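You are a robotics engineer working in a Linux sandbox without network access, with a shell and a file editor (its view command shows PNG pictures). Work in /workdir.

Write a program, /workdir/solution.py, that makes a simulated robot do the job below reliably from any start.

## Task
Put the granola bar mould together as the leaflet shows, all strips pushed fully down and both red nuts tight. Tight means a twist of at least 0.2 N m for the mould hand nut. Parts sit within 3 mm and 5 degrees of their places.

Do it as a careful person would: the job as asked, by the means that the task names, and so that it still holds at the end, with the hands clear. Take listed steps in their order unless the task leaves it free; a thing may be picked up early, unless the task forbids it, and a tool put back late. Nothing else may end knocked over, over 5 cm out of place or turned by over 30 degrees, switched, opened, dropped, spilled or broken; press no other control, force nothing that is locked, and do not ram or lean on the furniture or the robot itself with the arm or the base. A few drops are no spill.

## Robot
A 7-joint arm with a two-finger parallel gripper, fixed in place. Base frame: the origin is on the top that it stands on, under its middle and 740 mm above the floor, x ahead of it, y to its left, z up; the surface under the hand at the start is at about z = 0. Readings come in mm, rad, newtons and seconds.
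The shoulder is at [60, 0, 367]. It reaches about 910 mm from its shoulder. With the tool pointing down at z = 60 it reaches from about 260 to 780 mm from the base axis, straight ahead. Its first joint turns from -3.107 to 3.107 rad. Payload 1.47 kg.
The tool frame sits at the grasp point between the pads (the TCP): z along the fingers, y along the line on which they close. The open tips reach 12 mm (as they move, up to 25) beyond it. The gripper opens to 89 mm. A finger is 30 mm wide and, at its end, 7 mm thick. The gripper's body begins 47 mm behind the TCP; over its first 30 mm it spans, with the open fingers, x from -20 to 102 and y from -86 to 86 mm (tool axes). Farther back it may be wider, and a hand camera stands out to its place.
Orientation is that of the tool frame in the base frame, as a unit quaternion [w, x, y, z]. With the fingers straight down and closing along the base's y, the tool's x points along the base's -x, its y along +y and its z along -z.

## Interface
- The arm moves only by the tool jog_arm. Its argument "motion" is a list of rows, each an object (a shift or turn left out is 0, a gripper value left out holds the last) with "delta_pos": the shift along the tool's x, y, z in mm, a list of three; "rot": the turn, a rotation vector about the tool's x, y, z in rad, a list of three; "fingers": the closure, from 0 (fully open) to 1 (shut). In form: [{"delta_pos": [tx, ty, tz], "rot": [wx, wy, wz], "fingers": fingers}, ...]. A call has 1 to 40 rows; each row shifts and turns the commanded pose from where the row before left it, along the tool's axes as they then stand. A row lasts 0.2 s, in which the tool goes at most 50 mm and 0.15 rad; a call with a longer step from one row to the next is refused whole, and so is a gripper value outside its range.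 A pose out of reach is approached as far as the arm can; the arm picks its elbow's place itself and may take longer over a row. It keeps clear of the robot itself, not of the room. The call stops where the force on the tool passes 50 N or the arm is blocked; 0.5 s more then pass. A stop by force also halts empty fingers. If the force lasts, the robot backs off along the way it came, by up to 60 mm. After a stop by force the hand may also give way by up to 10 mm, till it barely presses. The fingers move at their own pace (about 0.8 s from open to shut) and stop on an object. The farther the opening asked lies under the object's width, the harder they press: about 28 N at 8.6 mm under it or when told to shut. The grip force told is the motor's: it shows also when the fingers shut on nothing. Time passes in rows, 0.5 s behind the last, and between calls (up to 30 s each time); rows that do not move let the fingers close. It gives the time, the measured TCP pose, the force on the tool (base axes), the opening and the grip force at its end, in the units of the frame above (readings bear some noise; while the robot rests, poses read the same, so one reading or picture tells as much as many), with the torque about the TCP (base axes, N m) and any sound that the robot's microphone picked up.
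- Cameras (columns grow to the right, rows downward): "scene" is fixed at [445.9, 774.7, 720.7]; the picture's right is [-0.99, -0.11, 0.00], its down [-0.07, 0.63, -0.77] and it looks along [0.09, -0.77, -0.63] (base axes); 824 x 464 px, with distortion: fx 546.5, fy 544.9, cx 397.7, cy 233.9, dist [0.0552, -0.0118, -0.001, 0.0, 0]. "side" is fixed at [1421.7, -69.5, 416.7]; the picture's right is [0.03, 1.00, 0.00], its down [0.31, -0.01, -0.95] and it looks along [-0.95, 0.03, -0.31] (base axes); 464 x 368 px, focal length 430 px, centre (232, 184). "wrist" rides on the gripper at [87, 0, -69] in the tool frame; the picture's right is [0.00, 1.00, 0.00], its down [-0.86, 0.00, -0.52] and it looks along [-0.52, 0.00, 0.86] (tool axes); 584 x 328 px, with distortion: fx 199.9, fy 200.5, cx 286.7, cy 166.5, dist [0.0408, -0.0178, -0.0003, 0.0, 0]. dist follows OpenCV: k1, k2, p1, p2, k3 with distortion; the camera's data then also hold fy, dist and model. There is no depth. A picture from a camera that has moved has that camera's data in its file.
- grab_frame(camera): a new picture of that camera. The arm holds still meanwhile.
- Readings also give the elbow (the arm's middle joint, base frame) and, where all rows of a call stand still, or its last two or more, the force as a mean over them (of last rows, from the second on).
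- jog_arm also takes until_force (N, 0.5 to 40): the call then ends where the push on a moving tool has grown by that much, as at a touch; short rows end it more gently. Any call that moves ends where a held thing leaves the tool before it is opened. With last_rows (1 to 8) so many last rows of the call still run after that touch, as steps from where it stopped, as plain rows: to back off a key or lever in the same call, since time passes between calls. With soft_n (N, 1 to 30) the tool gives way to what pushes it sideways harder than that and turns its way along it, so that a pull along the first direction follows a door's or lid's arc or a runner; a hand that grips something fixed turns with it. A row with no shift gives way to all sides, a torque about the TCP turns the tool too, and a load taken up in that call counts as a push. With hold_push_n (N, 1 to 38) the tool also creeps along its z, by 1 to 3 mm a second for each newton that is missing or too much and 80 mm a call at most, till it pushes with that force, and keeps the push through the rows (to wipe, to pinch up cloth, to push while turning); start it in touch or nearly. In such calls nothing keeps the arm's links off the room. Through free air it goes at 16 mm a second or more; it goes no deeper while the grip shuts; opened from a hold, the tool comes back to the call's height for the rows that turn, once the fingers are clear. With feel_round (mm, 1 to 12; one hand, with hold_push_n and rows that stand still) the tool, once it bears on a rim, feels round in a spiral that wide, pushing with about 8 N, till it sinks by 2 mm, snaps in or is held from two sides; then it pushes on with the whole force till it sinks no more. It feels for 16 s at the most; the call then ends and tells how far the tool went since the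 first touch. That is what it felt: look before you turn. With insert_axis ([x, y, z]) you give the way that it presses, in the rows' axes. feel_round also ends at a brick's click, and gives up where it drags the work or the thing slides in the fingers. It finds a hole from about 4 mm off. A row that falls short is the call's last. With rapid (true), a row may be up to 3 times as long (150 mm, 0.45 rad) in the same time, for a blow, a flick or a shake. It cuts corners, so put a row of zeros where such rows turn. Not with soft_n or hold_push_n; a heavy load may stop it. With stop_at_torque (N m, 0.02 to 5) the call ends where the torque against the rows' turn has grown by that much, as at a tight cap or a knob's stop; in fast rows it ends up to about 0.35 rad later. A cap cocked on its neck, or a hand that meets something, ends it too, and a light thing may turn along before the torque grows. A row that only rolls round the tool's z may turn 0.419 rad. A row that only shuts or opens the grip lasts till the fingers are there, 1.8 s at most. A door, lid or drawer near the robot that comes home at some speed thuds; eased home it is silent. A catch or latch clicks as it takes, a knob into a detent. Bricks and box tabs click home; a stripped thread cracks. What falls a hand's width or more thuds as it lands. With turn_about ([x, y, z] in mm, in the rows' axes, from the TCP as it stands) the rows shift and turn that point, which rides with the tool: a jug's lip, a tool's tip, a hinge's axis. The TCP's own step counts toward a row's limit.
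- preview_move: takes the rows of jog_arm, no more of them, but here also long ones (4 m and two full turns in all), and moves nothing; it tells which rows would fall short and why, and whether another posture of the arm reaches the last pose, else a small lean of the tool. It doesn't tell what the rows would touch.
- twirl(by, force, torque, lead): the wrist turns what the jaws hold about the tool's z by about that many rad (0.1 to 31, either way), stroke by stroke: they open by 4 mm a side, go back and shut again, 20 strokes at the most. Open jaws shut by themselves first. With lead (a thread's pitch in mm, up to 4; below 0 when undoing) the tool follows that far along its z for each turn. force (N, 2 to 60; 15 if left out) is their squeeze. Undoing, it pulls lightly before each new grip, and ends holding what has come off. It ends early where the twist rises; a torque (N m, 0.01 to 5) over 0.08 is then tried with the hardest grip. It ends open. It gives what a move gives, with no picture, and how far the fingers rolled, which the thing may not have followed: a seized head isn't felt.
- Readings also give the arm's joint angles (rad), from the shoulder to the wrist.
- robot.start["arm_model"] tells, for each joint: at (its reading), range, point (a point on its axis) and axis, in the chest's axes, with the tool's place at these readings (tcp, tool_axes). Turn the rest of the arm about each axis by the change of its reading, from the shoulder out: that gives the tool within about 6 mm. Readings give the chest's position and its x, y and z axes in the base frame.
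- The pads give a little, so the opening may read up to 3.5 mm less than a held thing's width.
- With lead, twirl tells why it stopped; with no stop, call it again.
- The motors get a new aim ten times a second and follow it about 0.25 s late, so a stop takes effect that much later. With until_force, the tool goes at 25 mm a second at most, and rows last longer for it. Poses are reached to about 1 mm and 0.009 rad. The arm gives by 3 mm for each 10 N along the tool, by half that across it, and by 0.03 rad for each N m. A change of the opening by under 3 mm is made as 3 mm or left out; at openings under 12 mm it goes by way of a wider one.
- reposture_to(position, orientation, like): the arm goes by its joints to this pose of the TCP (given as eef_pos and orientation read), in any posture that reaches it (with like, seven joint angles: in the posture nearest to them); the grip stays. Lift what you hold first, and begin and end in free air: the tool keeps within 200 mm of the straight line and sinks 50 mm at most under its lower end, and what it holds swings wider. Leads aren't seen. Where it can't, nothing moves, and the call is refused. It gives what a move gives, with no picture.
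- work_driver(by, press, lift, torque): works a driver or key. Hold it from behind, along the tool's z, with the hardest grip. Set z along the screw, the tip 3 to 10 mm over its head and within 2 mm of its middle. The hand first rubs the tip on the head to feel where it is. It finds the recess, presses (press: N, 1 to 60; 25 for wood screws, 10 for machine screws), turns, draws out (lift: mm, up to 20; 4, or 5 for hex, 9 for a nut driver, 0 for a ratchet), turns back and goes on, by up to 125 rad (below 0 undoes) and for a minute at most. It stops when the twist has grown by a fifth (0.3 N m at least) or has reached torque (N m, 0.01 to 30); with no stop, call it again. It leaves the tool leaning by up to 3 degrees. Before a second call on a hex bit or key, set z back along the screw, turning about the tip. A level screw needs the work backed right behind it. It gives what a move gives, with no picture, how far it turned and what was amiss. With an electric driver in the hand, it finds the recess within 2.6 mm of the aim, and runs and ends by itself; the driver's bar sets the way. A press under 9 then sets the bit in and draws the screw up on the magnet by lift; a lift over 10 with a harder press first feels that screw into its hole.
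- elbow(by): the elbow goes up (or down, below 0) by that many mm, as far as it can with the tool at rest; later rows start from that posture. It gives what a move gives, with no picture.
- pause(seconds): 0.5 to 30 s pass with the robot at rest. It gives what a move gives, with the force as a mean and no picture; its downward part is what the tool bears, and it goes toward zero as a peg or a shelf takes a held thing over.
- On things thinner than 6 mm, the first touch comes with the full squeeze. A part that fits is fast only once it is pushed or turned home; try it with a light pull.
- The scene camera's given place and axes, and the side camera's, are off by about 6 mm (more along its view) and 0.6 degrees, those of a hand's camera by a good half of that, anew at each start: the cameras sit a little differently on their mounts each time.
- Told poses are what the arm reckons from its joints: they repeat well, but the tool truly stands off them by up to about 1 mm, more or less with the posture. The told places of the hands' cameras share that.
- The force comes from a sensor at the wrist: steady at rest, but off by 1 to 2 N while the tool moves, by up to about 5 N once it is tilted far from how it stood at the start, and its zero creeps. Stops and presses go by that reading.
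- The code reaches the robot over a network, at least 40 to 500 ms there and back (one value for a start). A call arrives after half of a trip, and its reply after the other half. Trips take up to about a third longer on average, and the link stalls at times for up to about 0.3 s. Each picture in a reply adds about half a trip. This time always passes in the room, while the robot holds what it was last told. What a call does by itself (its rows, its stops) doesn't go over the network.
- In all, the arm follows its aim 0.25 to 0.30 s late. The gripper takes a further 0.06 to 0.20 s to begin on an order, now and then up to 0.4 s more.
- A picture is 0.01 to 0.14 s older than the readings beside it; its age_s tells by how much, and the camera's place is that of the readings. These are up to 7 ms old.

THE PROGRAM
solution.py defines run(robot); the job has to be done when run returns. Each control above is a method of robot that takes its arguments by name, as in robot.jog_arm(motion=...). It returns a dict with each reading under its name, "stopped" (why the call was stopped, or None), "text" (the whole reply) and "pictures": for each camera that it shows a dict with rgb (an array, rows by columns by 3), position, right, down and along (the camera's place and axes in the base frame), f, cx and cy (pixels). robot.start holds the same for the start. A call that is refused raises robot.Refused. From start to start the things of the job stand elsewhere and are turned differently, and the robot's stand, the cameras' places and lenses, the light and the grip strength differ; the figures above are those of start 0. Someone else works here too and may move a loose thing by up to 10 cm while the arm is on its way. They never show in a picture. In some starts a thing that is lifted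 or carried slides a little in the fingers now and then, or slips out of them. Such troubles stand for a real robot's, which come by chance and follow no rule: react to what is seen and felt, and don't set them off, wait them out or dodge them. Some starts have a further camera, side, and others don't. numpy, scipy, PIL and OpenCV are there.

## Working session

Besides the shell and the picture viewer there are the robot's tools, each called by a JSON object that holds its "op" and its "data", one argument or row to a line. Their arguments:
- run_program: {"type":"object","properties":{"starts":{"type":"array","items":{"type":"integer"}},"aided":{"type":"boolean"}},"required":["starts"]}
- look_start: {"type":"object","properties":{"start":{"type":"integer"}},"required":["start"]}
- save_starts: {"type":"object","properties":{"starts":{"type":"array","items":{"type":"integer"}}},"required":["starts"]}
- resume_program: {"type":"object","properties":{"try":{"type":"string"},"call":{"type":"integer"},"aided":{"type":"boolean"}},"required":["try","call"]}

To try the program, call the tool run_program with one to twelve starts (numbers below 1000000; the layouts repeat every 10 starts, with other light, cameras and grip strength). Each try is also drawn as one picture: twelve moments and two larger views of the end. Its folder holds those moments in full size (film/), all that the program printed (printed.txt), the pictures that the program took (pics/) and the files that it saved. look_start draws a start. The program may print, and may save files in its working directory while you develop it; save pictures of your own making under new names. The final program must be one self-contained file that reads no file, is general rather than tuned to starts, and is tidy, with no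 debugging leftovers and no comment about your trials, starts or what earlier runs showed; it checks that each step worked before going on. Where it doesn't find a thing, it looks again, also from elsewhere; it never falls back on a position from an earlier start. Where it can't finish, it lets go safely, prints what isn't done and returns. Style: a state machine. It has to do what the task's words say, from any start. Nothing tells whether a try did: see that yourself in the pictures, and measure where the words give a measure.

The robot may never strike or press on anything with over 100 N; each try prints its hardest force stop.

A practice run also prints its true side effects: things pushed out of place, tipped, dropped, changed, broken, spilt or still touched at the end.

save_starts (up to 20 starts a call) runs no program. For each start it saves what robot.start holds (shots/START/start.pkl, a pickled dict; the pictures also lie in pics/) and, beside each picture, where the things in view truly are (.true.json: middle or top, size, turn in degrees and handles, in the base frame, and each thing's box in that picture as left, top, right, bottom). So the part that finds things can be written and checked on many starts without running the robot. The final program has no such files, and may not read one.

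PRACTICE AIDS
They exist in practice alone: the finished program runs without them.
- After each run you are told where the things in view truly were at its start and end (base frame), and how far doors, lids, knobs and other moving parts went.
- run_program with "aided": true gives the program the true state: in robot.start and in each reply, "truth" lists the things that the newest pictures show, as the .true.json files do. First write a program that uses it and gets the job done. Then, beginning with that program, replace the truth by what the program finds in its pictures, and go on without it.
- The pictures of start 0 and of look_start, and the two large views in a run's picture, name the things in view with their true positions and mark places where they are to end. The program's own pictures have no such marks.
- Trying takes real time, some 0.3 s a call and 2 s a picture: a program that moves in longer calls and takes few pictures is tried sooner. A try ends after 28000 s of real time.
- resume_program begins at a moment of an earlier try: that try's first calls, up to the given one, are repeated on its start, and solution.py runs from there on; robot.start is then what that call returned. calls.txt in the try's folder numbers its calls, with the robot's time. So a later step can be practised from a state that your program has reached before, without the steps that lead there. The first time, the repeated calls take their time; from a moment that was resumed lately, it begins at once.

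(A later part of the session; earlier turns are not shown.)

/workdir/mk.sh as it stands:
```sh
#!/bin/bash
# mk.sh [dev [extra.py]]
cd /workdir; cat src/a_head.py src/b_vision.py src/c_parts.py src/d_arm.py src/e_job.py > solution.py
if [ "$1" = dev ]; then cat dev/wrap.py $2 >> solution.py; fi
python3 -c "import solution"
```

{"op": "resume_program", "data": {
  "try": "058_start173",
  "call": 244,
  "aided": true
}}

```text
start 173: the program ran to its end; ended at 502 s after 0 calls; force stops 1, the hardest at 50 N; side effects: none; picture: runs/063_start173/film.png
truly, at the start (base frame, mm): end wall middle [797.0, -187.0, 19.0], turned 133.0 degrees; bar divider middle [774.0, -208.0, 19.0], turned 133.0 degrees; end wall middle [751.0, -229.0, 19.0], turned 133.0 degrees; bar divider middle [729.0, -250.0, 19.0], turned 133.0 degrees; bar divider middle [706.0, -271.0, 19.0], turned 133.0 degrees; bar divider middle [683.0, -293.0, 19.0], turned 133.0 degrees; long rail middle [660.0, -314.0, 22.0], turned 133.0 degrees; long rail middle [638.0, -335.0, 22.0], turned 133.0 degrees; long rail middle [615.0, -356.0, 22.0], turned 133.0 degrees; pressing plate middle [295.0, 159.0, 21.0], turned 134.0 degrees; clamp bar middle [205.0, 94.0, 20.0], turned 134.0 degrees; mould hand nut middle [396.0, 195.0, 14.0], turned 134.0 degrees; mould hand nut middle [334.0, 259.0, 14.0], turned 134.0 degrees; bar mould leaflet middle [306.0, -295.0, 133.0], turned 130.0 degrees; bar mould slab middle [463.0, -74.0, 53.0], turned 135.0 degrees
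truly, at the end (base frame, mm): end wall middle [522.0, -133.0, 37.0], turned -135.0 degrees; bar divider middle [774.0, -208.0, 19.0], turned 133.0 degrees; end wall middle [404.0, -14.0, 37.0], turned -135.0 degrees; bar divider middle [428.0, -39.0, 37.0], turned -135.0 degrees; bar divider middle [706.0, -272.0, 19.0], turned 133.0 degrees; bar divider middle [451.0, -62.0, 37.0], turned -135.0 degrees; long rail middle [500.0, -37.0, 34.0], turned 135.0 degrees; long rail middle [426.0, -111.0, 34.0], turned 135.0 degrees; long rail middle [463.0, -74.0, 34.0], turned 135.0 degrees; pressing plate middle [295.0, 159.0, 21.0], turned 134.0 degrees; clamp bar middle [205.0, 94.0, 20.0], turned 134.0 degrees; mould hand nut middle [396.0, 195.0, 14.0], turned 134.0 degrees; mould hand nut middle [334.0, 259.0, 14.0], turned 134.0 degrees; bar mould slab middle [463.0, -74.0, 53.0], turned 135.0 degrees; bar mould leaflet middle [306.0, -295.0, 133.0], turned 130.0 degrees; bar mould fittings tray middle [270.0, 156.0, 8.0], turned 134.0 degrees
{'stopped': 'stopped in row 17: the force on the tool passed its limit at 50 N (the readings are from after the stop); the commanded pose is now the measured one', 'time': 501.7, 'eef_pos': [434.3, -80.0, 76.5], 'orientation': [0.0, 0.924, 0.382, -0.001], 'ft_force': [0.5, 0.4, -0.4], 'torque': [-0.07, 0.06, 0.0], 'gripper_width': 0.0, 'grip_force': 22.0, 'joint angles': [-0.216, 0.304, 0.005, 2.557, -0.012, 0.283, -0.984], 'elbow': [195.2, -28.9, 631.0], "joints allow a turn about the tool's z of": [4.887, -2.967], 'stops so far': '1, the hardest at 50 N', 'stopped in row 17': 'the force on the tool passed its limit at 50 N (the readings are from after the stop); the commanded pose is now the measured one'}
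```

```bash
cd /workdir && ./mk.sh && cmp solution.py final_v7.py && cmp solution.py runs/058_start175/solution.py && echo "final file restored" && wc -l solution.py
```

```text
final file restored
1418 solution.py
```

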